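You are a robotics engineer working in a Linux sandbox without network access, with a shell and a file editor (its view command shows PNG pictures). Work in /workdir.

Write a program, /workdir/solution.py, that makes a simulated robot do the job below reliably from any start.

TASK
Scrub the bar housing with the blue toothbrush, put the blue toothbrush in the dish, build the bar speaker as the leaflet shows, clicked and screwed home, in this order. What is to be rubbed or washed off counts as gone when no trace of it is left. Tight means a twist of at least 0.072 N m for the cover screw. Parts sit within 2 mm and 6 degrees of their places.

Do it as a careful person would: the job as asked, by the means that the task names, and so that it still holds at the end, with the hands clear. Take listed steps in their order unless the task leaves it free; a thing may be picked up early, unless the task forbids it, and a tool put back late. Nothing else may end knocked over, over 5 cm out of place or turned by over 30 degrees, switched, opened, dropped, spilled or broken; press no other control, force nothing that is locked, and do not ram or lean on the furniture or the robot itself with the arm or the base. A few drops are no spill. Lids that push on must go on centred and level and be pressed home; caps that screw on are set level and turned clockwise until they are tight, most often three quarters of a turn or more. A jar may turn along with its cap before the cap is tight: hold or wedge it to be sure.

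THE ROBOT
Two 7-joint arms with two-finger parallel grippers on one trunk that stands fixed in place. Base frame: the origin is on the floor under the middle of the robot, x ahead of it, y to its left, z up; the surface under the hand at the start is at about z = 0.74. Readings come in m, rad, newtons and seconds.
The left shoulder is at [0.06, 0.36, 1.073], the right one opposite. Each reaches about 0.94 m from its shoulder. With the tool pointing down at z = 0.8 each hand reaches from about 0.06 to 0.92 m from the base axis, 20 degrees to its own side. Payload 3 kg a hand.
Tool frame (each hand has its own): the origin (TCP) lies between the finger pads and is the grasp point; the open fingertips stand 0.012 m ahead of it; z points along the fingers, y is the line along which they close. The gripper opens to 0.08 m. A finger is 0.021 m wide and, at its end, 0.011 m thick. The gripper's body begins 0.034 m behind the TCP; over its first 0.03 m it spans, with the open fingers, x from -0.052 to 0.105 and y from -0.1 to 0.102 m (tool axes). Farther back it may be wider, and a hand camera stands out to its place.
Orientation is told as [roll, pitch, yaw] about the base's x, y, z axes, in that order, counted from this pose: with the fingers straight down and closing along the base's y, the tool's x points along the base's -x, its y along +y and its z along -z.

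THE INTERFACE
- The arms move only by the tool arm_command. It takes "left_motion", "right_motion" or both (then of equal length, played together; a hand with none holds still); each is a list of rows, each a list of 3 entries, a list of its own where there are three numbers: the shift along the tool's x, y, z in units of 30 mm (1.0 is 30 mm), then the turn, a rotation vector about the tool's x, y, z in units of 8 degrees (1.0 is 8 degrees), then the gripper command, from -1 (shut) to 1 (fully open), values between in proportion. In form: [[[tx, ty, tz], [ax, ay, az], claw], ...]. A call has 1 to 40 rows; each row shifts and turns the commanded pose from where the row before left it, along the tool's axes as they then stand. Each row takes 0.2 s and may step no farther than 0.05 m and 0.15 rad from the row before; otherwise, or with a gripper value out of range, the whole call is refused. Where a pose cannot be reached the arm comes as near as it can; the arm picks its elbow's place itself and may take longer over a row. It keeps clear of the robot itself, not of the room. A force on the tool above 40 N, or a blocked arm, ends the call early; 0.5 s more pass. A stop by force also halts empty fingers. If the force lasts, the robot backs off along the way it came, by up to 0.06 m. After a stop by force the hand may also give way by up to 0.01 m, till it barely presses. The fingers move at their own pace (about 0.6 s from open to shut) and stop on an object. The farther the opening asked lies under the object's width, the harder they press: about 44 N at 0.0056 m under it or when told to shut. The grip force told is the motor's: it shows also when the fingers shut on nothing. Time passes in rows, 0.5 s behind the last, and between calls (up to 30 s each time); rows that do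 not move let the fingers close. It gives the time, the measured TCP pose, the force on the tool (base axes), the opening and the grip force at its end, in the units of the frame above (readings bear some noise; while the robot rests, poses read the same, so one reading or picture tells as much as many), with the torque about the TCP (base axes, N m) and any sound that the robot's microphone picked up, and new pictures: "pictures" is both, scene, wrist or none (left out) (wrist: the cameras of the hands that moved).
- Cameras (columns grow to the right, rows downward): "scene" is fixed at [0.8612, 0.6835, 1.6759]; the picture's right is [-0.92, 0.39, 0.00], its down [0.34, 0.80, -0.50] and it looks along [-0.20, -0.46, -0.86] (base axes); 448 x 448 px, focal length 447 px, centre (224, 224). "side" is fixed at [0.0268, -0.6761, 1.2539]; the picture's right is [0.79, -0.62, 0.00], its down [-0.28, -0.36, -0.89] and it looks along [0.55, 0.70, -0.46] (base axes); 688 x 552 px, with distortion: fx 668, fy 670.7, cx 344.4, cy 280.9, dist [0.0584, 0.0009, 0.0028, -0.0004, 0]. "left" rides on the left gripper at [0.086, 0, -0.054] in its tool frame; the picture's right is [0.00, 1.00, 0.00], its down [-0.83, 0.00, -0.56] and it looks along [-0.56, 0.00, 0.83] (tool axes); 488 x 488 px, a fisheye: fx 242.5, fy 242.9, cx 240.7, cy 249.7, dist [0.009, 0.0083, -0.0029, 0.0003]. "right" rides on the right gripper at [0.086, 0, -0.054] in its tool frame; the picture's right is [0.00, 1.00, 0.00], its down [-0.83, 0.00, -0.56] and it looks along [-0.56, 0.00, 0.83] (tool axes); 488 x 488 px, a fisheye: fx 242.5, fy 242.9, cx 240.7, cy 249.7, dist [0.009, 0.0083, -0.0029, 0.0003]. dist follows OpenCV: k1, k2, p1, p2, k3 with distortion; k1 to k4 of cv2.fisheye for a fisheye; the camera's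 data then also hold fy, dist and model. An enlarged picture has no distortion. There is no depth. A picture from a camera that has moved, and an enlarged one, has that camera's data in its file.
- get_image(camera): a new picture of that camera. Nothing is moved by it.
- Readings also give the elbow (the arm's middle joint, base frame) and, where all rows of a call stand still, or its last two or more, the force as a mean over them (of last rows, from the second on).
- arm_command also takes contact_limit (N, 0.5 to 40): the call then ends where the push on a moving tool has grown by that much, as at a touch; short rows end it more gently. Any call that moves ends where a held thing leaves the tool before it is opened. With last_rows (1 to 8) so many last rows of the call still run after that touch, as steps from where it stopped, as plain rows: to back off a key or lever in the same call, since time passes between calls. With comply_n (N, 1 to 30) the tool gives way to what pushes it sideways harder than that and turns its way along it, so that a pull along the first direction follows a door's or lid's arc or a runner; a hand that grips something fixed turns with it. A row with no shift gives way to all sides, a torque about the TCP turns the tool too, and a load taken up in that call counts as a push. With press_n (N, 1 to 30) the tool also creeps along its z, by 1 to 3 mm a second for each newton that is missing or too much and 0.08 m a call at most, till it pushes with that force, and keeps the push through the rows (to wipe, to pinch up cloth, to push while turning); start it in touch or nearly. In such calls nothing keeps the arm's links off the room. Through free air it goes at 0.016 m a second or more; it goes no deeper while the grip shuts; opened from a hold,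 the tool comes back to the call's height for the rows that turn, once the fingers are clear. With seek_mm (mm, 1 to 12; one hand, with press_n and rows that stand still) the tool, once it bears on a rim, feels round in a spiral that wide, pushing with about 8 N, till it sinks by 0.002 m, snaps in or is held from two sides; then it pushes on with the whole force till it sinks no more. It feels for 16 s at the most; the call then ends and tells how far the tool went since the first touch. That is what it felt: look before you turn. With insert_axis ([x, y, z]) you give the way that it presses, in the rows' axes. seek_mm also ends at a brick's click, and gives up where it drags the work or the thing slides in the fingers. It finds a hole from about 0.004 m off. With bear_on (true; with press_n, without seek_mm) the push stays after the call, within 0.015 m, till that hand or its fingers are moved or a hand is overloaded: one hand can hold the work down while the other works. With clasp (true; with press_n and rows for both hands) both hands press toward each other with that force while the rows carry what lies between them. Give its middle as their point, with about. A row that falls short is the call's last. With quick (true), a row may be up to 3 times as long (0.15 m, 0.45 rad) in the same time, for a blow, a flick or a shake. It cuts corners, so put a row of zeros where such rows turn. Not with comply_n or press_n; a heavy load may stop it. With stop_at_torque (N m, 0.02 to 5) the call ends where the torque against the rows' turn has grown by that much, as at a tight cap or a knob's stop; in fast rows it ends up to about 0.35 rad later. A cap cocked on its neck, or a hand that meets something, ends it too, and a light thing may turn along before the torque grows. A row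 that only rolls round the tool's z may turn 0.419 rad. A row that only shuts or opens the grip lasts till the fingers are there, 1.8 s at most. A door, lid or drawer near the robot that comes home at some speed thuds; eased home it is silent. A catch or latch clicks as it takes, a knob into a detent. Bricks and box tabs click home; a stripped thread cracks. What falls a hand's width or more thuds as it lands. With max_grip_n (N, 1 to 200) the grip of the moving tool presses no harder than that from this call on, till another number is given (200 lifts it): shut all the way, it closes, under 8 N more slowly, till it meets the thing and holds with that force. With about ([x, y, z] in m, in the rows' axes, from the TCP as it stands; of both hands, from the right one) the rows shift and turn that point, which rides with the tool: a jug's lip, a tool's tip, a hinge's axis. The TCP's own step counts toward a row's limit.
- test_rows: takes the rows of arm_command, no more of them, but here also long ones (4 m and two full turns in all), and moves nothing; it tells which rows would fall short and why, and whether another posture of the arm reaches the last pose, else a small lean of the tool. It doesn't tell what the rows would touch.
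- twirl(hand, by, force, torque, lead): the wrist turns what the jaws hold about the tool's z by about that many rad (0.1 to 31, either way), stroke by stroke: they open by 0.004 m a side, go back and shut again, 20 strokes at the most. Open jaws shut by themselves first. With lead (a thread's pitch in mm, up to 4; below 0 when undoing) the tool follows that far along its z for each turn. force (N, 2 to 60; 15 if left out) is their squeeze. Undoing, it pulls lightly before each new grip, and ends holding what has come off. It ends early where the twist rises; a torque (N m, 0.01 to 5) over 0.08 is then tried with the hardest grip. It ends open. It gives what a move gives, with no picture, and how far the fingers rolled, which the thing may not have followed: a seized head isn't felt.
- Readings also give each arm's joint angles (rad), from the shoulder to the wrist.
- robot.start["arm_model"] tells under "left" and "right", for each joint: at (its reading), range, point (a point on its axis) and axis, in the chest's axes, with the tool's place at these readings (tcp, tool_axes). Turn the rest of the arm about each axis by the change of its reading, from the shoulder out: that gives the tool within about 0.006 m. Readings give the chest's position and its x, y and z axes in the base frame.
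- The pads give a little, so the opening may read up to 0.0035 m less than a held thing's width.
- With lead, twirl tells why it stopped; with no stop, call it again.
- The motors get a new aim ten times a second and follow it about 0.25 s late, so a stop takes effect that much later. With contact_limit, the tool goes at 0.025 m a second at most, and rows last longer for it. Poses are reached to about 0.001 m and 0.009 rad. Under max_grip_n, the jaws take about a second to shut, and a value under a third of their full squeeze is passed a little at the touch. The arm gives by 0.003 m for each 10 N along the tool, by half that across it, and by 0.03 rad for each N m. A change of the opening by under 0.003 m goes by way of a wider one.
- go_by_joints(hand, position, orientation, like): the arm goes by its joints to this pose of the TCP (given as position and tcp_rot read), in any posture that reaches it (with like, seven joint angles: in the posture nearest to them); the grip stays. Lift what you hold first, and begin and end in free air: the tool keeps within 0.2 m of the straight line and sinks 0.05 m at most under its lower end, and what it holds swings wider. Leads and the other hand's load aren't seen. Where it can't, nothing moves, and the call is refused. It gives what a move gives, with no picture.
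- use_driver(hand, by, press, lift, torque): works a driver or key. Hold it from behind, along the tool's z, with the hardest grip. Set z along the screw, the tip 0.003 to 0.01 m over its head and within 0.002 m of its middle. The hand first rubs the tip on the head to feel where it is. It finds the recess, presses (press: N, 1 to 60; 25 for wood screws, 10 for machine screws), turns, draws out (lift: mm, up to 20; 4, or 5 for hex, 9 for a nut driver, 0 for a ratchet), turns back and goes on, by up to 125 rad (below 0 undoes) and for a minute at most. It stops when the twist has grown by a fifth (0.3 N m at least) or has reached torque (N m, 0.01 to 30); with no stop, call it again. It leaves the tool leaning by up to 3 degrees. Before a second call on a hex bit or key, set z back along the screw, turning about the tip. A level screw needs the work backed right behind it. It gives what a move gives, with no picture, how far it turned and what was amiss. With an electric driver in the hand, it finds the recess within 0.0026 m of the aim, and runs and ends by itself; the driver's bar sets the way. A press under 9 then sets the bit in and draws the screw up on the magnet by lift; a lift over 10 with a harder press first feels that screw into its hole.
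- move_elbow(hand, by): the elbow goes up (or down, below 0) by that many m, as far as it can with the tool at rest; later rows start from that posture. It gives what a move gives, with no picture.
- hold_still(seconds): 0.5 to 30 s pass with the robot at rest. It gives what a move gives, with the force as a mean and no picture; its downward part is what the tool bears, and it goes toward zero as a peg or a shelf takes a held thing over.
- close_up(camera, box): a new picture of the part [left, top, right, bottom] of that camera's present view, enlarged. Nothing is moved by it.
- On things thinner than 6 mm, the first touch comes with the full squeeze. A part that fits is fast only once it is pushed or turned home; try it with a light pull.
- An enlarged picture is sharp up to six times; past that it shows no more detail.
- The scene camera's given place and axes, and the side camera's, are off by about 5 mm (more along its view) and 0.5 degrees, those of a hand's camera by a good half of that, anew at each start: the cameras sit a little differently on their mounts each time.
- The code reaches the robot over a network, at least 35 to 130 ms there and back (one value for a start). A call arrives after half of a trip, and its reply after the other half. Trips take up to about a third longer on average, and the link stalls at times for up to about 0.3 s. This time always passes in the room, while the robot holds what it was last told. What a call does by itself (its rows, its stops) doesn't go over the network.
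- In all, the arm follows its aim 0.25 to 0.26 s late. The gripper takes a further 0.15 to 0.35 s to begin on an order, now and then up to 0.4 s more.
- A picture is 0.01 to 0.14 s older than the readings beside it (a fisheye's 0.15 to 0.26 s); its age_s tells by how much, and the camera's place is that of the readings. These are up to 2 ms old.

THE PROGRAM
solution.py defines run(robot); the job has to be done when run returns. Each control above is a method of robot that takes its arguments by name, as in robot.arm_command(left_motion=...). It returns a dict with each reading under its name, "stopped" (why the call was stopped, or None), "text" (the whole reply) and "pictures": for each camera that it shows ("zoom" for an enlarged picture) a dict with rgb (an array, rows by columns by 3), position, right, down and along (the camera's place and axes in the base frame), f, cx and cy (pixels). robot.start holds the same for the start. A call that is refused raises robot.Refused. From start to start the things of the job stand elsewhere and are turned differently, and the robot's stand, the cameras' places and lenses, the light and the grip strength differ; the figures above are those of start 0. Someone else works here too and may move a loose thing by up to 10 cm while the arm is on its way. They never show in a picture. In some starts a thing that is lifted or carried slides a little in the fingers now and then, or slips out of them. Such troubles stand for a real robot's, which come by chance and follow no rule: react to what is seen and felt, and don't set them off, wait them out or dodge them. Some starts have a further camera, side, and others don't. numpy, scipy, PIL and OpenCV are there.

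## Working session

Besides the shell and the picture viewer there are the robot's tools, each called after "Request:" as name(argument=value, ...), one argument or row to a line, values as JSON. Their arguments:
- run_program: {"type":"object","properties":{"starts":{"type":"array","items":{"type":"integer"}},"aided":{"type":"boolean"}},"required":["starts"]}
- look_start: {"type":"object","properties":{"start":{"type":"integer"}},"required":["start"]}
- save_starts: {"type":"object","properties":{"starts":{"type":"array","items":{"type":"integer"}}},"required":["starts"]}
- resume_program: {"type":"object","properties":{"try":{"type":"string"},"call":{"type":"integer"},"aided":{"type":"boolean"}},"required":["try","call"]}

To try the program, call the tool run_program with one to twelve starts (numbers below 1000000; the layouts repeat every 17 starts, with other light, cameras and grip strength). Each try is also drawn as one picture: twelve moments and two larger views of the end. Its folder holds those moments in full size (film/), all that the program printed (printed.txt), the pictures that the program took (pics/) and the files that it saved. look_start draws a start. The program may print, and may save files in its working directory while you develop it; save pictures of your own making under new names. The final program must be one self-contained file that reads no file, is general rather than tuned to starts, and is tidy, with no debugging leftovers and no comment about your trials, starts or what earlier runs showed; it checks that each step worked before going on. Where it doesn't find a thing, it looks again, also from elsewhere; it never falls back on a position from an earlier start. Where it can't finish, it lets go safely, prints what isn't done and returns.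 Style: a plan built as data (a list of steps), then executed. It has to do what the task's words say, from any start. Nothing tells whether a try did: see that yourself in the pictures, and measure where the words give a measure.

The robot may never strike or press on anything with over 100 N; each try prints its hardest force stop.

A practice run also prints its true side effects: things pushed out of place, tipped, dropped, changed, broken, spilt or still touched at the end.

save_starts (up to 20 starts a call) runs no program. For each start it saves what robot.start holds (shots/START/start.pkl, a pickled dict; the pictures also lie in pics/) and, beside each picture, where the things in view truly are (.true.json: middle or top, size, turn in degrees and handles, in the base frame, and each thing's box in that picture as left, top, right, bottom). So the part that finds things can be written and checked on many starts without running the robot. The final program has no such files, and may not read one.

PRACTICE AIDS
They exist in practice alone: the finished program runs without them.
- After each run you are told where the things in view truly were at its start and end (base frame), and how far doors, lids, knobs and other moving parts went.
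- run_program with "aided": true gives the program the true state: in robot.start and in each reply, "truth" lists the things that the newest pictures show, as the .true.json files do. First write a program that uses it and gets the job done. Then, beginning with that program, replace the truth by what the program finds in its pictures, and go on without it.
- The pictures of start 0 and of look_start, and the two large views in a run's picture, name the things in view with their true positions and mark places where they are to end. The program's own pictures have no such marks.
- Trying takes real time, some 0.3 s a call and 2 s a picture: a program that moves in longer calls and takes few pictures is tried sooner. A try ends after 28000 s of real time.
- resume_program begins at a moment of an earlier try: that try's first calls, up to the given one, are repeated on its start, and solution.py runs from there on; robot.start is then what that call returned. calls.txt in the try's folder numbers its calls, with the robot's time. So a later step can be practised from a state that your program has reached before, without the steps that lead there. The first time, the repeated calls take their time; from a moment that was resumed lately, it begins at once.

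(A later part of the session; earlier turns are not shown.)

```bash
cd /workdir; wc -l src/*; cat src/8_job.py
```

```text
   181 src/1_geometry.py
   208 src/2_things.py
    53 src/3_relief.py
   430 src/4_vision.py
   212 src/5_arms.py
   143 src/6_plans.py
   361 src/7_bench.py
   434 src/8_job.py
  2022 total
# ---------------------------------------------------------------------------------------------------------------------
# The job

BRISTLES = np.array([0, -92, 0])  # the foremost tips, in the brush's frame
BRUSH_SLOPE = 37
STROKE = 7
SCREW_SET, SCREW_HOME = 2.3, -3.0  # the height of a screw's tip in the cover's frame
SCREW_HEAD, ON_BIT = (0, 0, 13.8), 11.5  # and how far below the bit's tip a screw reaches
TIGHT = 15  # the cost of a grasp with little room
EIGHTHS = range(0, 360, 45)
DRIVER_TURNS = np.array([pose(yaw=way) @ pose(roll=lean) @ pose(yaw=yaw - way) for lean in (0, 2, 4, 6, 9, 13, 18)
                         for way in EIGHTHS[:8 if lean else 1] for yaw in EIGHTHS])
HAND_TURNS = np.array([pose(pitch=-lean) @ pose(yaw=yaw) @ DOWN for lean in (0, 20) for yaw in EIGHTHS])
IN_DISH = tuple((pose(x, y, 12 + z + 1.6 * slope, -slope, roll) @ pose(z=-12, yaw=turn),
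                 (y - x) / 10 + abs(roll) / 8 + (z + 1.6 * slope) / 2 + turn / 90)
                for x, y, z, roll, slope, turn in product((0, -10, -19), (0, 13), (2, 7, 13, 20, 28, 36, 45, 55),
                                                          (12, 0, -12, -19, -26, -33, -40), (0, 8, 16), (0, 180)))


class Job(Bench):
    """The steps of the job. Each may be tried again after a setback, and goes on from the state that it finds."""

    def __init__(self, robot):
        super().__init__(robot)
        self.at_work = None  # the thing that the present step has begun with
        self.unchecked = None  # the arm, the part and the place of an insertion that is yet to be looked at
        self.stain = None  # the points of the housing's floor that were dirty at first
        self.bouts = []  # the places that are yet to be rubbed
        self.driver_axes = None  # of the electric driver as it stood, in the tool block's frame
        self.on_bit = None  # the screw that hangs on its magnet
        self.tight = []  # the screws that it has driven home

    def arm_with(self, kind):
        return next((arm for arm in (self.left, self.right) if arm.load and arm.load.kind is kind), None)

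    def holding(self, kind, goals):
        """The arm that holds a thing of this kind, which is picked up first if need be."""
        if arm := self.arm_with(kind):
            return arm
        self.return_driver()
        for _ in range(5):
            if not (self.at_work and self.at_work.views):
                self.at_work = self.find(kind, self.at_work)
            if arm := self.take(self.at_work, goals):
                return arm
            if not (self.set_aside(self.at_work) or self.rake_out()):
                print(f"neither hand can take the {kind.name} as it lies")
                self.unfit.append(self.at_work)
                self.at_work = None
        raise Setback(f"neither hand can bring the {kind.name} to its place")

    def dirt(self, views, contrast):
        """The points of the housing's floor, in its frame, that are yellower than the rest by the contrast."""
        housing = self.one(HOUSING)
        grid = around((0, 0), (40, 170), 1)
        points = grid.places(FLOOR + 0.2)
        bare = Relief([Body(HOUSING, pose())], grid, 0).under(points, 3) < FLOOR + 1
        bare &= np.hypot(points[..., 0], np.abs(points[..., 1]) - 118) > 28
        placed, stained = carried(housing.pose, points[bare]), np.zeros(grid.size, np.uint8)
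        for view in views:
            shown = view.shows(placed, self.bodies)
            if shown.sum() > 300:
                tint = sample(blurred(view.tint, 2), view.project(placed)[0][:, None])[:, 0]
                yellow = tint[:, 0] - tint[:, 1]
                stained[bare] |= shown & (yellow > np.quantile(yellow[shown], 0.4) + contrast)
        return points[cv2.morphologyEx(stained, cv2.MORPH_OPEN, grid.disc(2)) > 0]

    def brush_pose(self, x, y, slope=BRUSH_SLOPE):
        """The brush across the housing, head down, with its foremost bristles on this place of the floor."""
        return self.one(HOUSING).pose @ pose(x, y, FLOOR, slope, 0, 90) @ frame(-BRISTLES)

    def note_touch(self, arm):
        """The bristles are on the floor: tell from that how far the brush has turned in the fingers."""
        holds = [pose(z=8, pitch=pitch) @ pose(z=-8) @ arm.hold for pitch in np.arange(-15, 15, 0.25)]
        arm.hold = min(holds, key=lambda hold: abs(carried(arm.tool @ hold, BRISTLES)[2] - TABLE - FLOOR))

    def rub(self, arm, x, y):
        """One bout of rubbing to and fro over this place of the floor. The brush gives way in the fingers, so it is
        held the flatter, as far as the housing's wall allows, the more it has turned."""
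        flattest = np.clip(np.degrees(np.arctan2(RIM - FLOOR - 8, 45.4 + x - STROKE)), 25, BRUSH_SLOPE)
        goal = min((self.brush_pose(x, y, slope) for slope in np.linspace(flattest, BRUSH_SLOPE, 7)),
                   key=lambda goal: abs(slant(goal @ inv(arm.hold)) - 40))
        self.travel(arm, raised(goal, 30) @ inv(arm.hold))
        self.check_hold(arm, arm.picture(carried(arm.load.pose, (0, -20, 12)), 130))
        tool = arm.line_up(goal @ inv(arm.hold), carried(arm.hold, BRISTLES))
        if arm.feel_down(raised(tool, 10), 5):
            arm.rise(20)
            raise Setback("the bristles meet something above the floor")
        arm.feel_down(raised(tool, -4), limit=2)
        along = STROKE * self.one(HOUSING).pose[:3, 0]
        arm.press(2, [frame(along * way) @ arm.aim for way in (1, -1) * 9 + (0,)], STROKE + 0.1, rest=0)
        self.note_touch(arm)
        arm.rise(20)

    def look_for_dirt(self, y, contrast):
        point = carried(self.one(HOUSING).pose, (0, y, FLOOR))
        views = [self.look(self.right, point, 150, 180, yaw, 25) for yaw in (60, -60)]
        self.refit(self.one(HOUSING), views)
        return self.dirt(views, contrast)

    def plan_bouts(self, dirt):
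        """The places to rub: in each third of the floor's width that is dirty, twice on each of two tracks."""
        middle = np.median(self.stain[:, 1])
        tracks = np.clip(np.quantile(dirt[:, 1], (0.28, 0.28, 0.72, 0.72)), middle - 11, middle + 11)
        self.bouts = list(product(19 * np.unique(np.clip(np.round(dirt[:, 0] / 20), -1, 1)), tracks))

    def find_stain(self):
        self.stain = self.dirt(self.one(HOUSING).views, 0.15)
        if not len(self.stain):
            self.stain = np.vstack([self.look_for_dirt(y, 0.1) for y in (-70, 70)])
        if not len(self.stain):
            raise Setback("no dirt is to be seen in the housing")
        self.plan_bouts(self.stain)

    def scrub(self):
        y = np.median(self.stain[:, 1])
        while self.bouts:
            self.rub(self.holding(BRUSH, Goals(self.brush_pose(0, y)[None], np.zeros(1))), *self.bouts[0])
            del self.bouts[0]
        dirt = self.look_for_dirt(y, 0.06)
        dirt = dirt[norm(dirt[:, None] - self.stain, axis=2).min(1) < 2]
        if len(dirt):
            self.plan_bouts(dirt)
            raise Setback("some dirt is left")

    def lay_in_dish(self):
        seat, dish = Seat(BRUSH, DISH, (0, 0, 4), leeway=IN_DISH), self.find(DISH)
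        arm = self.holding(BRUSH, seat.goals(dish))
        brush = arm.load
        arm.feel_down(self.hover(arm, seat, dish) @ inv(arm.hold), 4, 2)
        self.let_go(arm)
        brush.pose, dish = dish.pose, self.find(DISH)
        grid = around(dish.middle, 130, 1)
        maps, _ = mosaic(dish.views, ["blue"], grid, TABLE + 12, [])
        within = (np.abs(carried(inv(dish.pose), grid.places())[..., :2]) < (31, 115)).all(-1)
        if (maps["blue"][within] > 0.5).sum() < 150:
            raise Setback("the toothbrush is not in the dish")

    def hover(self, arm, seat, base):
        """Hold the load just over its seat and measure both; returns the pose that it is to have."""
        goal = inv(base.pose) @ self.best_goal(arm, seat.goals(base))
        tool = base.pose @ goal @ inv(arm.hold)
        self.travel(arm, raised(tool, self.lack(arm, tool, 6, 6)))
        view = arm.picture(arm.load.pose[:3, 3], np.clip(2 * arm.load.shape.radius + 50, 90, 150))
        if not self.check_hold(arm, view) and not self.veer:
            raise Setback(f"the {seat.kind.name} does not sit in the fingers as it should")
        if not self.refit(base, [view]) and base.kind is DISH:
            raise Setback("the dish is no longer where it was seen")
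        return base.pose @ goal

    def insert(self, arm, seat, base):
        """Bring the load into its seat and push it home; returns its place on the base."""
        for _ in range(3):
            goal = self.hover(arm, seat, base)
            tool, arm.clicked = arm.line_up(goal @ inv(arm.hold), arm.hold[:3, 3]), False
            if not arm.feel_down(raised(tool, max(self.lack(arm, tool, 1.5, 2), 2)), 3):
                arm.feel_down(raised(tool, -3 - seat.drop))
            for effort in range(4):
                down = (arm.load.pose - goal)[2, 3] < seat.slack
                if arm.clicked or (down and not seat.clicks and (effort or not seat.push)):
                    return inv(base.pose) @ raised(goal, -seat.drop)
                if not seat.push or effort == 3:
                    break
                arm.press(seat.push + 4 * effort * down, **({"seek_mm": 3} if effort and not down else {}))
            arm.ease()
            arm.rise(10)
        raise Setback(f"the {seat.kind.name} does not go home")

    def sits(self, arm, part, base, place, play, slack=1.8):
        """Look whether the part is at this place of the base, and note where it is."""
        tilt, round_ = min(40 / part.shape.radius, 1), part.kind.turns == 24
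        for turn in (0, 100):
            part.pose = base.pose @ place
            views = self.examine(arm, part, turn)
            self.refit(base, views)
            part.pose = base.pose @ place
            guesses = [Guess(part, (1.2, 1.2, 0.5, tilt, tilt, 0 if round_ else 1.5)),
                       Guess(part, (4, 4, 4, 6 * tilt, 6 * tilt, 0 if round_ else 5), odds=0.8)]
            fit = measure(guesses, views, self.without(part, arm.load))
            miss, high = change_between(part.pose, fit.body.pose), (fit.body.corners - part.corners)[:, 2].max()
            if fit.good:
                part.pose, part.views = fit.body.pose, tuple(views[::-1])
                if norm(miss[:2]) < play and high < slack and norm(miss[3:]) < 5.5:
                    return True
        return False

    def mount(self, seat):
        base = self.one(seat.base)
        if not self.unchecked:
            arm = self.holding(seat.kind, seat.goals(base))
            try:
                self.unchecked = arm, arm.load, self.insert(arm, seat, base)
            except Setback:
                if arm.load:
                    self.put_back(arm)
                raise
        arm, part, place = self.unchecked
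        if arm.load:
            self.let_go(arm)
        seen, self.unchecked = self.sits(arm, part, base, place, seat.play), None
        if not (arm.clicked if seat.clicks else seen):
            raise Setback(f"the {seat.kind.name} does not sit in its place")
        self.mounted.append(part)

    def measure_housing(self):
        housing = self.one(HOUSING)
        if not self.refit(housing, self.examine(self.left, housing), (1.5, 1.5, 0, 0, 0, 0.5)):
            raise Setback("the housing is no longer where it was seen")

    def take_driver(self):
        if self.right.load:
            return
        tool, stand = self.one(ELECTRIC_DRIVER), self.one(TOOL_BLOCK)
        tool.views = [self.look(self.right, tool.pose[:3, 3] + UP * 150, 230, yaw=yaw, lean=30) for yaw in (-60, 30)]
        self.refit(stand, tool.views, (2, 2, 0, 0, 0, 1))
        hole = stand.pose @ frame(DRIVER_HOLE)
        fit = measure([Guess(replace(tool, pose=hole @ pose(yaw=yaw)), (0.7, 0.7, 0.5, 1.5, 1.5, 8), hole)
                       for yaw in (0, 90, 180, 270)], tool.views, self.without(tool))
        if not fit.good:
            raise Setback("the electric driver is not in its block")
        tool.pose = fit.body.pose
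        self.driver_axes = levelled(inv(stand.pose) @ tool.pose, UP)[:3, :3]
        if self.take(tool, Goals(tool.pose[None], np.zeros(1))) is not self.right:
            raise Setback("the right hand cannot take the electric driver")

    def driver_pose(self, site, *tips):
        """The easiest pose of the driver with its tip at the first point and room to go to the others; or None."""
        arm = self.right
        paths = np.array([frame(tip) @ DRIVER_TURNS @ inv(arm.hold) for tip in tips])
        sight = carried(paths[0], np.linspace(arm.hold[:3, 3], MOUNT[:3, 3], 30)[1:])
        costs = 2 * angle_between(DRIVER_TURNS[:, :3, 2], UP) + 3 * (site.bench.headroom(sight, 4) < 0)
        costs += np.abs(arm.posture(paths[0])[2] - arm.posture(arm.tool)[2]) / 200 + arm.strain(paths).max(0)
        for tools in paths:
            if (free := np.isfinite(costs)).any():
                costs[free] += site.cost(arm, tools[free], arm.opening)
                costs[free] += tightness(site.close, arm.tips(tools[free]), **FINGER_ROOM)
        if np.isfinite(costs.min()):
            return frame(tips[0]) @ DRIVER_TURNS[costs.argmin()]

    def bring_bit(self, goal, height):
        """Hold the driver that high over this pose and measure how it sits; returns a close picture of the place."""
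        arm = self.right
        self.travel(arm, raised(goal, height) @ inv(arm.hold))
        views = [arm.picture(goal[:3, 3], 70), arm.picture(carried(arm.load.pose, (0, 0, 130)), 130)]
        fit = measure([Guess(arm.load, (2, 0.4, 2.5, 0.7, 2.5, 1), arm.tool @ pose(z=8))], views, [])
        if not fit.good:
            raise Setback("the electric driver does not sit in the fingers as it should")
        arm.load.pose, arm.hold = fit.body.pose, inv(arm.tool) @ fit.body.pose
        return views[0]

    def run_driver(self, goal, **how):
        """Work the driver from 5 mm over this pose."""
        arm = self.right
        arm.follow([arm.line_up(raised(goal, 5) @ inv(arm.hold), arm.hold[:3, 3])], rest=1)
        arm.call("use_driver", hand=arm.name, **how)
        arm.aim, missed = arm.tool, "no recess" in arm.reading["text"]
        arm.rise(15)
        if missed:
            raise Setback("the bit has not found the screw's recess")

    def over_screw(self, screw):
        """Bring the bit over a standing screw and measure both; returns the driver's pose on its head."""
        head = carried(screw.pose, SCREW_HEAD)
        goal = self.driver_pose(Site(self.without(screw, self.right.load), head, self.litter), head)
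        if goal is None:
            raise Setback("the electric driver cannot get at the screw")
        fit = measure([Guess(screw, (1, 1, 0.1, 2, 2, 0))], [self.bring_bit(goal, 8)], self.without(screw))
        return frame(carried((fit.body if fit.good else screw).pose, SCREW_HEAD), goal[:3, :3])

    def tighten(self, place):
        cover = self.one(COVER)
        screw = min((body for body in self.mounted if body.kind is SCREW),
                    key=lambda body: norm(body.middle - carried(cover.pose, (*place, 0))))
        if screw not in self.tight:
            self.take_driver()
            self.run_driver(self.over_screw(screw), by=125, press=10, lift=4, torque=0.2)
            if not self.sits(self.right, screw, cover, pose(*place, SCREW_HOME), 2, 1):
                raise Setback("the screw is not home")
            self.tight.append(screw)

    def draw_up(self, screw):
        """Take a standing screw onto the driver's magnet."""
        arm = self.right
        self.take_driver()
        screw.views = ()
        self.run_driver(self.over_screw(screw), by=1, press=4, lift=20)
        hanging = Body(SCREW, arm.load.pose @ pose(z=-ON_BIT))
        fit = measure([Guess(hanging, (1.5, 1.5, 1.5, 2, 2, 0))], [arm.picture(hanging.middle, 70)], [arm.load])
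        if not fit.good:
            raise Setback("the screw has not come up on the bit")
        self.bodies, self.on_bit = self.without(screw), screw

    def drive_from_bit(self, place):
        """Bring the screw that hangs on the bit to its hole, and drive it in."""
        arm, cover = self.right, self.one(COVER)
        tip = carried(cover.pose, (*place[:2], 6.7 + ON_BIT))
        goal = self.driver_pose(Site(self.without(arm.load), tip, self.litter), tip)
        if goal is None:
            raise Setback("the electric driver cannot get at the hole")
        self.travel(arm, raised(goal, 40) @ inv(arm.hold))
        self.refit(cover, [self.bring_bit(goal, 10)])
        goal[:3, 3] = carried(cover.pose, (*place[:2], 6.7 + ON_BIT))
        screw, self.on_bit = self.on_bit, None
        self.bodies.append(screw)
        self.run_driver(goal, by=125, press=10, lift=14, torque=0.2)
        if self.sits(arm, screw, cover, pose(*place[:2], SCREW_HOME), 2, 1):
            self.tight.append(screw)
        elif not self.sits(arm, screw, cover, frame(place), 3.5):
            raise Setback("the screw has not gone into its hole")
        self.mounted.append(screw)

    def set_screw(self, seat):
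        """Stand a screw in its hole with the fingers; one that they cannot well get at, the driver's magnet brings."""
        if not (self.on_bit or self.unchecked or self.arm_with(SCREW)):
            self.return_driver()
            screw = self.at_work = self.find(SCREW, self.at_work)
            choice = self.choose_grasp(screw, seat.goals(self.one(COVER)), [])
            if screw.pose[2, 2] > 0.95 and (not choice or choice[1].cost > TIGHT):
                self.draw_up(screw)
        if self.on_bit:
            self.drive_from_bit(seat.place)
        else:
            self.mount(seat)

    def ways_out(self, body, stroke):
        """The directions in which a stroke brings the body nearer to a place with room for the hand, best first."""
        clutter, relief = self.clutter(body), Relief(self.without(body), BENCH)
        passable = clutter.under(BENCH.places(), body.shape.radius) < body.corners[:, 2].min() + 2
        far = np.full(BENCH.size, 1e4, np.float32)
        for place in around(body.middle, 360, 30).places(TABLE + 20).reshape(-1, 3):
            tools = frame(place) @ HAND_TURNS
            if passable[BENCH.index(place)] and len(tools := tools[np.isfinite(self.right.strain(tools))]) > 4:
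                if (relief.headroom(self.right.bulk(tools), 15) > 0).sum() > 4:
                    far[BENCH.index(place)] = 0
        for _ in range(90):
            far = np.where(passable, np.minimum(far, cv2.erode(far, BENCH.disc(6)) + 6), far)
        far = np.minimum(far, cv2.erode(far, BENCH.disc(body.shape.radius + 6)) + 60)
        ways = unit(circle(20, 0))[1:]
        paths = body.middle + ways[:, None] * np.linspace(0, stroke, 8)[:, None]
        core = (carried(body.pose, body.shape.skin[0][::20]) - body.middle) * (0.7, 0.7, 1)
        free = (relief.headroom(paths[..., None, :] + core) > -1.5).all(1)
        left = far[BENCH.index(paths[:, 3:])].mean(1)
        return [ways[k] for k in np.argsort(left) if free[k] and left[k] < min(far[BENCH.index(body.middle)], 1e3) + 5]

    def shove(self, body):
        """Push the body a little way with the driver's bit; returns whether there was a way to."""
        arm, floor, stroke = self.right, body.corners[:, 2].min(), max(2 * body.shape.radius, 25)
        site = Site(self.without(body, arm.load), body.middle, self.litter)
        for way in self.ways_out(body, stroke):
            behind = body.middle - way * np.arange(100)[:, None]
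            start = np.r_[behind[np.argmax(body.gap(behind) > 7), :2], floor + 2.5]
            goal = self.driver_pose(site, *(start + way * length for length in np.linspace(0, stroke + 4, 3)))
            if goal is not None:
                self.bring_bit(goal, 25)
                arm.feel_down(arm.line_up(goal @ inv(arm.hold), arm.hold[:3, 3]), 4)
                arm.feel_down(frame(way * (stroke + 4)) @ arm.aim, 4, 4)
                arm.follow([frame(-4 * way) @ arm.aim, frame(30 * UP - 4 * way) @ arm.aim])
                body.pose = frame(way * stroke) @ body.pose
                return True
        return False

    def rake_out(self):
        """Shove the thing at work out of its corner until a hand can get at it; returns whether one can."""
        self.take_driver()
        for _ in range(16):
            tool, body = self.right.load, self.at_work
            tool.pose = self.right.origin @ self.right.hold  # what counts is the room with the driver back in its block
            choice = self.choose_grasp(body, Goals(body.pose[None], np.zeros(1)), [])
            if (choice and choice[1].cost < 2 * TIGHT) or not self.shove(body):
                break
            self.at_work = self.inspect(body, 45) or self.find(body.kind)
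        self.return_driver()
        return bool(choice)

    def return_driver(self):
        if arm := self.arm_with(ELECTRIC_DRIVER):
            seat = Seat(ELECTRIC_DRIVER, TOOL_BLOCK, DRIVER_HOLE, slack=5, leeway=[(frame(axes=self.driver_axes), 0)])
            self.insert(arm, seat, self.one(TOOL_BLOCK))
            self.let_go(arm)

    def hands_clear(self):
        for arm in (self.left, self.right):
            if arm.load:
                self.put_back(arm)
            self.park(arm)


def mounting(kind, base, *places, **how):
    return [(f"fit the {kind.name}", Job.mount, Seat(kind, base, place, **how)) for place in places]


PLAN = [
    ("look around", Job.look_around),
    ("find the dirt", Job.find_stain),
    ("scrub the housing", Job.scrub),
    ("put the toothbrush in the dish", Job.lay_in_dish),
    *mounting(BATTERY, HOUSING, (0, 56, FLOOR)),
    *mounting(GASKET, HOUSING, (0, 118, FLOOR), (0, -118, FLOOR), push=0, drop=11.5, play=1.7),
    *mounting(BOARD, HOUSING, (0, 0, 25.6)),
    *mounting(DRIVER, HOUSING, (0, 118, 17.7), (0, -118, 17.7), play=1.7),
    *mounting(PLUG, BOARD, (11, -8, 3), push=12, clicks=True),
    *mounting(CLAMP, HOUSING, (0, 118, 30.8), (0, -118, 30.8), push=6, clicks=True),
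    *mounting(TUBE, HOUSING, (0, 181, FLOOR), (0, -181, FLOOR), push=10),
    ("measure the housing", Job.measure_housing),
    *mounting(COVER, HOUSING, (0, 0, 31.1), push=6),
    *mounting(FOOT, COVER, (0, 181, 22.3), (0, -181, 22.3), push=10, clicks=True),
    *(("set a cover screw", Job.set_screw, Seat(SCREW, COVER, (*place, SCREW_SET), push=2)) for place in SCREW_PLACES),
    *(("tighten a cover screw", Job.tighten, place) for place in SCREW_PLACES),
    ("put the electric driver back", Job.return_driver),
    ("take the hands clear", Job.hands_clear),
]


def carry_out(job, name, action, *arguments):
    """Do one step of the plan, with further tries after setbacks; returns whether it is done."""
    job.at_work, job.unchecked, job.shunned = None, None, []
    for job.veer in (0, 60, -60, 120, -120, 30):
        job.unfit = []
        try:
            action(job, *arguments)
            return True
        except Setback as setback:
            print(f"{name}: {setback}")
    return False


def run(robot):
    job = Job(robot)
    for number, step in enumerate(PLAN):
        if not carry_out(job, *step):
            carry_out(job, *PLAN[-1])
            print("Not done:", "; ".join(name for name, *_ in PLAN[number:-1]))
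            return
    print("The job is done.")
```

```bash
cd /workdir; cat src/7_bench.py
```

```text
# ---------------------------------------------------------------------------------------------------------------------
# Finding, taking and setting down

LOOSE = [(COVER, 1), (DISH, 1), (BOARD, 1), (BRUSH, 1), (BATTERY, 1), (TUBE, 2), (DRIVER, 2), (CLAMP, 2), (GASKET, 2),
         (PLUG, 1), (FOOT, 2), (SCREW, 4)]
WORK_AREA = np.array([(-140, -620), (480, 600)])  # around the housing
BACKGROUND = np.array([(200, -400), (600, 400)])
TALLEST, LOW = 235, 25  # the heights of the tallest thing that may stand on the mat, and of the usual ones


@dataclass(frozen=True)
class Seat:
    """Where a kind belongs on a base, how hard it is pushed home, and from how high at the most it is let go."""
    kind: Kind
    base: Kind
    place: tuple
    push: float = 3
    clicks: bool = False
    drop: float = 0
    slack: float = 1.2  # how far above its place it may be felt to stop
    play: float = 3.5  # how far to the side it may be seen to sit
    leeway: tuple = ((pose(), 0),)  # changes of the place that will do, with their costs

    def goals(self, base):
        turns = [pose(yaw=yaw) for yaw in np.arange(self.kind.turns) * 360 / self.kind.turns]
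        poses, costs = zip(*[(raised(base.pose @ frame(self.place) @ change @ turn, self.drop), cost)
                             for change, cost in self.leeway for turn in turns])
        return Goals(np.array(poses), np.array(costs, float))


class Bench:
    """What is known of the bench, and the two arms that work at it."""

    def __init__(self, robot):
        self.left, self.right = Arm(robot, "left"), Arm(robot, "right")
        self.bodies = []  # all that is known to be there
        self.mounted = []  # the housing, and what moves with it
        self.leads = []  # doubtful sightings
        self.litter = Relief([], BENCH)  # whatever else is seen on the mat
        self.shunned = []  # tool poses of the grasps that the present step has tried
        self.unfit = []  # what the present try has found and cannot take
        self.veer = 0  # the yaw that is added to all looks, so that each try of a step sees things from elsewhere
        self.ground = TABLE + TALLEST  # until the tall things are known, they may be anywhere
        self.area = None

    def one(self, kind):
        for body in [*self.mounted, *self.bodies]:
            if body.kind is kind:
                return body
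        raise Setback(f"the {kind.name} is missing")

    def without(self, *bodies):
        return [body for body in self.bodies if body not in bodies]

    def arms_for(self, point):
        """Both arms, first the one on the point's side of the housing."""
        middle = self.mounted[0].middle[1] if self.mounted else 0
        return [self.left, self.right][::1 if point[1] > middle - 1 else -1]

    def park(self, arm):
        goal = frame(arm.shoulder * (1, 1.7, 1) + (450, 0, -20)) @ DOWN
        if norm(arm.tool[:3, 3] - goal[:3, 3]) > 20:
            self.move(arm, goal)

    def travel(self, arm, goal):
        """Bring the tool to the goal, with the other arm out of the way."""
        self.park(self.right if arm is self.left else self.left)
        self.move(arm, goal)

    def move(self, arm, goal):
        """Go straight up, over all that is in the way, and straight down to the goal."""
        relief = Relief(self.without(arm.load), BENCH, self.ground)
        if arm.sagging:
            clear = raised(arm.aim, max(45 - arm.room(relief, arm.aim, 40), 0))
            if np.isfinite(arm.strain(clear)):
                arm.follow([clear])
                arm.straighten()
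        way = arm.way_to(goal)
        lack = np.maximum(16 - arm.room(relief, way, 20), 0)
        way[:, 2, 3] = arched(way[:, 2, 3] + lack)
        arm.follow([way[0]] * 3 * int(lack[0] > 1) + list(way[1:]), rest=1)
        if lack[-1] > 1 and arm.feel_down(goal, 5, 6):
            arm.rise(15)
            raise Setback(f"the {arm.name} hand met something on its way down")
        if arm.sagging and arm.room(relief, goal, 40) > 40:
            arm.straighten()

    def look(self, arm, point, size, distance=None, yaw=0, lean=0):
        others = self.without(arm.load)
        screens = [body for body in others if body.gap(point) > 1]
        distance = distance or max(170, 0.9 * size)
        relief = Relief(others, BENCH, self.ground)
        self.travel(arm, vantage(arm, point, distance, yaw + self.veer, lean, relief, screens))
        view = arm.picture(point, size)
        view.hand += [replace(arm.load)] if arm.load else []
        return view

    def examine(self, arm, body, turn=0):
        """Pictures from above and from the side: of the body, or of both its ends if it is long."""
        size, distance = np.clip(2 * body.shape.radius + 50, 90, 150), 270 if arm.load else 140
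        ends, yaw = [150, -150] if body.shape.radius > 150 else [0], arm.yaw + turn
        return [self.look(arm, carried(body.pose, (0, end, body.shape.middle[2] + 5)), size, distance, yaw, lean)
                for end, leans in zip(ends, [(35, 0), (0, 35)]) for lean in leans]

    def find_housing(self):
        """Look for the housing from where the hands are, then from other places."""
        area = np.array([(250, -450), (900, 450)])
        views = [arm.picture(arm.tool[:3, 3] * (1, 0.5, 0) + UP * TABLE, 560) for arm in (self.left, self.right)]
        for point in [None, *(np.array([x, y, TABLE]) for x in (450, 620) for y in (120, -120))]:
            if point is not None:
                views.append(self.look(self.arms_for(point)[0], point, 500, 400))
            for fit in search(FULL_NEST, views, area, [])[:1]:
                if fit.good:
                    self.mounted = [Body(HOUSING, fit.body.pose @ pose(yaw=180 * (fit.body.pose[0, 0] < 0)))]
                    self.bodies = [Body(NEST, fit.body.pose), *self.mounted]
                    return
        raise Setback("the housing is not to be seen")

    def survey(self, shift=(0, 0), yaw=0):
        """Pictures of the whole work area from above."""
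        places = [(x, y) for k, y in enumerate(range(440, -441, -220)) for x in (0, 270)[::(-1) ** k]]
        points = [np.r_[self.mounted[0].middle[:2] + place + shift, TABLE] for place in places]
        return [self.look(self.arms_for(point)[0], point, 340, 370, yaw) for point in points]

    def note(self, kind, count, views, area=None):
        """Search the views for that many of the kind; what is sure goes among the bodies, the rest among the leads."""
        floors = (TABLE, TABLE + NEST_PLATE) if kind.shape.radius < 20 else (TABLE,)
        fits = search(kind, views, self.area if area is None else area, self.bodies, count, floors)
        sure = [fit.body for fit in fits[:count] if fit.good]
        self.bodies += sure
        self.leads += [fit.body for fit in fits if fit.body not in sure and fit.quality > 0.4 * kind.least]
        return sure

    def note_litter(self, views, low, high):
        """Note what the views show on the mat between these corners, apart from the known bodies."""
        grid = Grid(BENCH.low + np.multiply(BENCH.index(low), BENCH.cell), high, BENCH.cell)
        maps, seen = mosaic(views, ["mat"], grid, TABLE + 8, self.bodies)
        bare = Relief(self.bodies, grid).under(grid.places(), 4) == TABLE
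        strange = cv2.morphologyEx((seen & bare & (maps["mat"] < 0.1)).astype(np.uint8), cv2.MORPH_OPEN, grid.disc(2))
        self.litter.heights[BENCH.index(grid.places()[seen | ~bare])] = TABLE + 16.0 * strange[seen | ~bare]
        self.litter.widened.clear()

    def calibrate(self, arm):
        """Measure the housing from several sides, and with it where the camera sits on the hand."""
        housing = self.mounted[0]
        views = [self.look(arm, carried(housing.pose, (0, arm.side * y, 20)), 150, 180, yaw, lean)
                 for y, yaw, lean in [(140, -90, 30), (140, 60, 30), (0, 0, 25), (-140, -45, 0)]]
        fit, arm.eye.mount = max((fit_mount(replace(housing, pose=housing.pose @ pose(yaw=flip)), views,
                                            [self.one(NEST)]) for flip in (0, 180)), key=lambda entry: entry[0].edges)
        if fit.edges < 0.5 or norm(change_between(MOUNT, arm.eye.mount)[3:]) > 1.3:
            arm.eye.mount = MOUNT
            raise Setback(f"the {arm.name} camera's pictures of the housing do not agree")
        housing.pose, housing.views = fit.body.pose, housing.views + tuple(views)

    def look_around(self):
        self.ground = TABLE + TALLEST
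        self.find_housing()
        views = self.survey()
        self.area = mat_area(views, self.mounted[0].middle[:2] + WORK_AREA)
        for kind, area in [(TOOL_BLOCK, self.area), (LEAFLET, self.mounted[0].middle[:2] + BACKGROUND)]:
            if not self.note(kind, 1, views, area):
                views += self.survey((40, 60), -120)
                if not self.note(kind, 1, views, area):
                    raise Setback(f"the {kind.name} is not to be seen")
        self.note_drivers(views)
        self.ground, self.leads = TABLE + LOW, []
        views.append(self.look(self.right, self.one(TOOL_BLOCK).pose[:3, 3] + (52, 0, 0), 260, 280, 180))
        self.calibrate(self.right)
        self.calibrate(self.left)
        self.area = mat_area(views, self.area + [[-15], [15]])
        self.refit(self.one(TOOL_BLOCK), views, (2, 2, 0, 0, 0, 1))
        self.refit(self.one(LEAFLET), views, (3, 4, 0, 0, 0, 1))
        for kind, count in LOOSE:
            self.note(kind, count, views)
        self.note_litter(views, *self.area)

    def note_drivers(self, views):
        """Tell by their colours in which of the block's two holes each driver stands."""
        stand = self.one(TOOL_BLOCK)
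        orders = [[Body(kind, stand.pose @ pose(yaw=flip) @ pose(0, y, 6)) for kind, y in
                   [(ELECTRIC_DRIVER, 42), (HAND_DRIVER, -42)]] for flip in (0, 180)]
        drivers = max(orders, key=lambda order: sum(view.colour_match(body, body.pose[None], [])[0][0]
                                                    for body in order for view in views))
        stand.pose = drivers[0].pose @ pose(0, -42, -6)
        self.bodies += drivers

    def refit(self, body, views, spread=(1.2, 1.2, 0, 0, 0, 0.3)):
        """Measure a known body anew; all that is mounted moves as one."""
        fit = measure([Guess(body, spread)], views, self.without(body))
        if fit.good:
            change = fit.body.pose @ inv(body.pose)
            for moved in self.mounted if body in self.mounted else [body]:
                moved.pose = change @ moved.pose
        return fit.good

    def floors(self, point, reach, *without):
        """The heights of the wide surfaces within that reach of the point, the widest first."""
        wide = [body for body in self.without(*without) if body.shape.radius > 100 and body.kind is not LEAFLET]
        heights = Relief(wide, around(point, reach, 1)).heights
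        levels, counts = np.unique(heights // 4, return_counts=True)
        return [float(np.median(heights[heights // 4 == levels[k]])) for k in np.argsort(-counts)
                if counts[k] > 0.04 * heights.size]

    def inspect(self, lead, reach):
        """Look down on the lead's place; returns the thing, if it is within that reach, as one of the bodies."""
        self.bodies, kind = self.without(lead), lead.kind
        size = 2 * (kind.shape.radius + reach) + 30
        view = self.look(self.arms_for(lead.middle)[0], lead.middle, size)
        area = np.clip(lead.middle[:2] + [[-reach], [reach]], *self.area)
        fits = search(kind, [view], area, self.bodies, floors=self.floors(lead.middle, reach))
        found = [fit.body for fit in fits[:1] if fit.good]
        self.bodies += found
        self.note_litter([view], lead.middle - size / 2, lead.middle + size / 2)
        return found[0] if found else None

    def find(self, kind, first=None):
        """A loose thing of this kind, seen from close by. Looks where it was, then around there, then everywhere."""
        for everywhere in (False, True):
            if everywhere:
                self.note(kind, 1, self.survey((45, -self.veer / 2), -150))
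            known = [body for body in self.without(*self.mounted, *self.unfit) if body.kind is kind]
            for lead in sorted(known, key=lambda body: body is not first):
                body = self.inspect(lead, 15)
                if not body and (lead := self.inspect(lead, 115)):
                    body = self.inspect(lead, 15)
                if body:
                    return body
            for lead in [lead for lead in self.leads if lead.kind is kind]:
                self.leads.remove(lead)
                if body := self.inspect(lead, 15):
                    return body
        raise Setback(f"the {kind.name} is not to be seen")

    def choose_grasp(self, body, goals, shunned):
        """The arm that is to take the body to one of the goals, and its grasp; or None."""
        site = Site(self.bodies, body.middle, self.litter)
        goal_site = Site(self.without(body), goals.poses[0, :3, 3], self.litter)
        for arm in self.arms_for(body.middle):
            if grasp := best_grasp(arm, body, site, goals, goal_site, shunned):
                return arm, grasp

    def look_again(self, arm, body):
        """Measure the body anew, with a further picture from where the hand is."""
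        view, others = arm.picture(body.middle, min(2 * body.shape.radius + 30, 160)), self.without(body)
        floor = self.floors(body.middle, 4, body)[0]
        guesses = [Guess(body, (1, 1, 1, 1, 1, 0 if spins(body.kind, body.pose) else 2), None, 0.88, TABLE),
                   *ways_to_lie(body, floor, 1, 2), *other_rests(body, floor)]
        fit = measure(guesses, [*body.views, view], others, tries=6)
        if not refine(Guess(fit.body, np.zeros(6)), [view], others).good:
            body.views = ()
            raise Setback(f"the {body.kind.name} is no longer where it was seen")
        body.pose, body.views = fit.body.pose, (*body.views, view)

    def take(self, body, goals):
        """Take hold of the body in a way that suits the goals; returns the arm that holds it, or None if none can."""
        shunned = list(self.shunned)
        for _ in range(3):
            if not (choice := self.choose_grasp(body, goals, shunned)):
                return None
            (arm, grasp), seen = choice, body.pose
            self.shunned.append(body.pose @ grasp.before)
            arm.open(grasp.opening)
            self.travel(arm, raised(body.pose @ grasp.before, 40))
            self.look_again(arm, body)
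            if norm(change_between(seen, body.pose) / (2, 2, 2, 4, 4, 4)) < 1:
                break
        tool, body.views = body.pose @ grasp.before, ()
        arm.follow([raised(tool, 30)])
        touched = arm.feel_down(tool, 5, 4)
        if touched and (arm.tool - tool)[2, 3] > 2:
            arm.rise(30)
            raise Setback(f"a finger met something beside the {body.kind.name}")
        if not touched and norm(arm.tool[:3, 3] - tool[:3, 3]) > 1.0:
            arm.follow([tool])
        off = change_between(np.eye(4), inv(arm.tool) @ tool) * (1, 0, 1, 0, 1, 0)
        arm.shut(grasp.grip.force)
        if not -3.5 < arm.opening - grasp.grip.width < 2:
            arm.open(grasp.opening)
            arm.rise(30)
            raise Setback(f"the fingers missed the {body.kind.name}")
        arm.load, arm.hold = body, nudged(np.eye(4), off) @ inv(grasp.after)
        arm.width, arm.origin = grasp.grip.width, arm.tool
        return arm

    def check_hold(self, arm, view):
        """Measure how the load sits in the fingers: as before, squared up by the pads, or after sliding in them."""
        pads, skew = view.tool @ pose(z=8), np.degrees(np.arcsin(arm.hold[1, 2] * np.sign(arm.hold[2, 2])))
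        guesses = []
        for share in np.linspace(0, 1, int(abs(skew) / 3) + 1):
            body = replace(arm.load, pose=pads @ pose(roll=share * skew) @ pose(z=-8) @ arm.hold)
            guesses += [Guess(body, (0.5, 0.3 + abs(skew) / 20, 0.15, 1, 1.2, 1), pads),
                        Guess(body, (3, 0.4, 3, 2, 6, 2), pads, odds=0.7)]
        fit = measure(guesses, [view], [], len(guesses))
        if fit.edges < 0.4:
            slid = [Guess(replace(arm.load, pose=pads @ pose(pitch=pitch) @ pose(z=-8) @ arm.hold),
                          (4, 0.5, 4, 3, 5, 3), pads) for pitch in range(-30, 31, 15)]
            fit = max(fit, measure(slid, [view], []), key=lambda fit: fit.edges)
        if fit.edges > 0.35:
            arm.hold = inv(view.tool) @ fit.body.pose
            arm.load.pose = arm.tool @ arm.hold
        return fit.edges > 0.35

    def lack(self, arm, tool, side, below):
        """By how much the tool pose must be raised for the fingers and the load to have that much room."""
        relief = Relief(self.without(arm.load), around(carried(tool, arm.hold[:3, 3]), arm.load.shape.radius + 90, 0.5))
        return below - relief.headroom(arm.tips(tool), side)

    def best_goal(self, arm, goals):
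        site = Site(self.without(arm.load), goals.poses[0, :3, 3], self.litter)
        for ease in (0, 3):
            grip, width = inv(arm.hold) @ pose(z=-ease), arm.width - ease
            cost, goal = goals.best(arm, grip, arm.posture(arm.tool)[2], width, site)
            if np.isfinite(cost):
                return goal
        raise Setback(f"the {arm.load.kind.name} cannot be set down as it is held")

    def let_go(self, arm):
        arm.ease()
        arm.open(max(arm.opening + 3.3, arm.width + 2))
        arm.rise(35)

    def put_back(self, arm):
        """Set the load down where it was taken."""
        self.travel(arm, raised(arm.origin, 20))
        arm.feel_down(raised(arm.origin, -1), 3)
        self.let_go(arm)

    def clutter(self, *without):
        """A relief of all but these bodies, in which the litter and the table beyond the mat stand out as well."""
        relief, places = Relief(self.without(*without), BENCH), BENCH.places()[..., :2]
        relief.heights = np.maximum(relief.heights, self.litter.heights)
        relief.heights[((places < self.area[0]) | (places > self.area[1])).any(-1)] += 10
        return relief

    def free_spot(self, arm):
        """A place on the mat that is within easy reach of the arm and has much room around it."""
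        places, heights = BENCH.places(TABLE), self.clutter().heights
        room = np.min([BENCH.cell * cv2.distanceTransform((heights < TABLE + high).astype(np.uint8), cv2.DIST_L2, 3)
                       - more for high, more in [(1, 0), (25, 50), (60, 130)]], axis=0)
        worth = np.minimum(room, 70) - 0.1 * np.abs(norm((places - arm.shoulder)[..., :2], axis=-1) - 450)
        return places[np.unravel_index(worth.argmax(), worth.shape)]

    def set_aside(self, body):
        """Move the body to a free spot, and stand it up there if the hand can turn it so far.
        Returns whether a hand could take it."""
        arm = self.arms_for(body.middle)[0]
        spot = self.free_spot(arm)
        self.note_litter([self.look(arm, spot, 260)], spot - 130, spot + 130)
        spot = self.free_spot(arm)
        poses = np.array([frame(spot) @ pose(yaw=yaw) @ resting(body.kind, rest)
                          for rest in body.kind.rests for yaw in range(0, 360, 15)])
        poses = poses[poses[:, 0, 2] > -0.01]
        goals = Goals(poses, angle_between(poses[:, :3, 2], UP) / 12)
        if not (arm := self.take(body, goals)):
            return False
        goal = self.best_goal(arm, goals)
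        self.travel(arm, raised(goal, 15) @ inv(arm.hold))
        self.check_hold(arm, arm.picture(body.middle, 2 * min(body.shape.radius, 50) + 50))
        arm.feel_down(raised(goal, -3) @ inv(arm.hold))
        self.let_go(arm)
        return True
```

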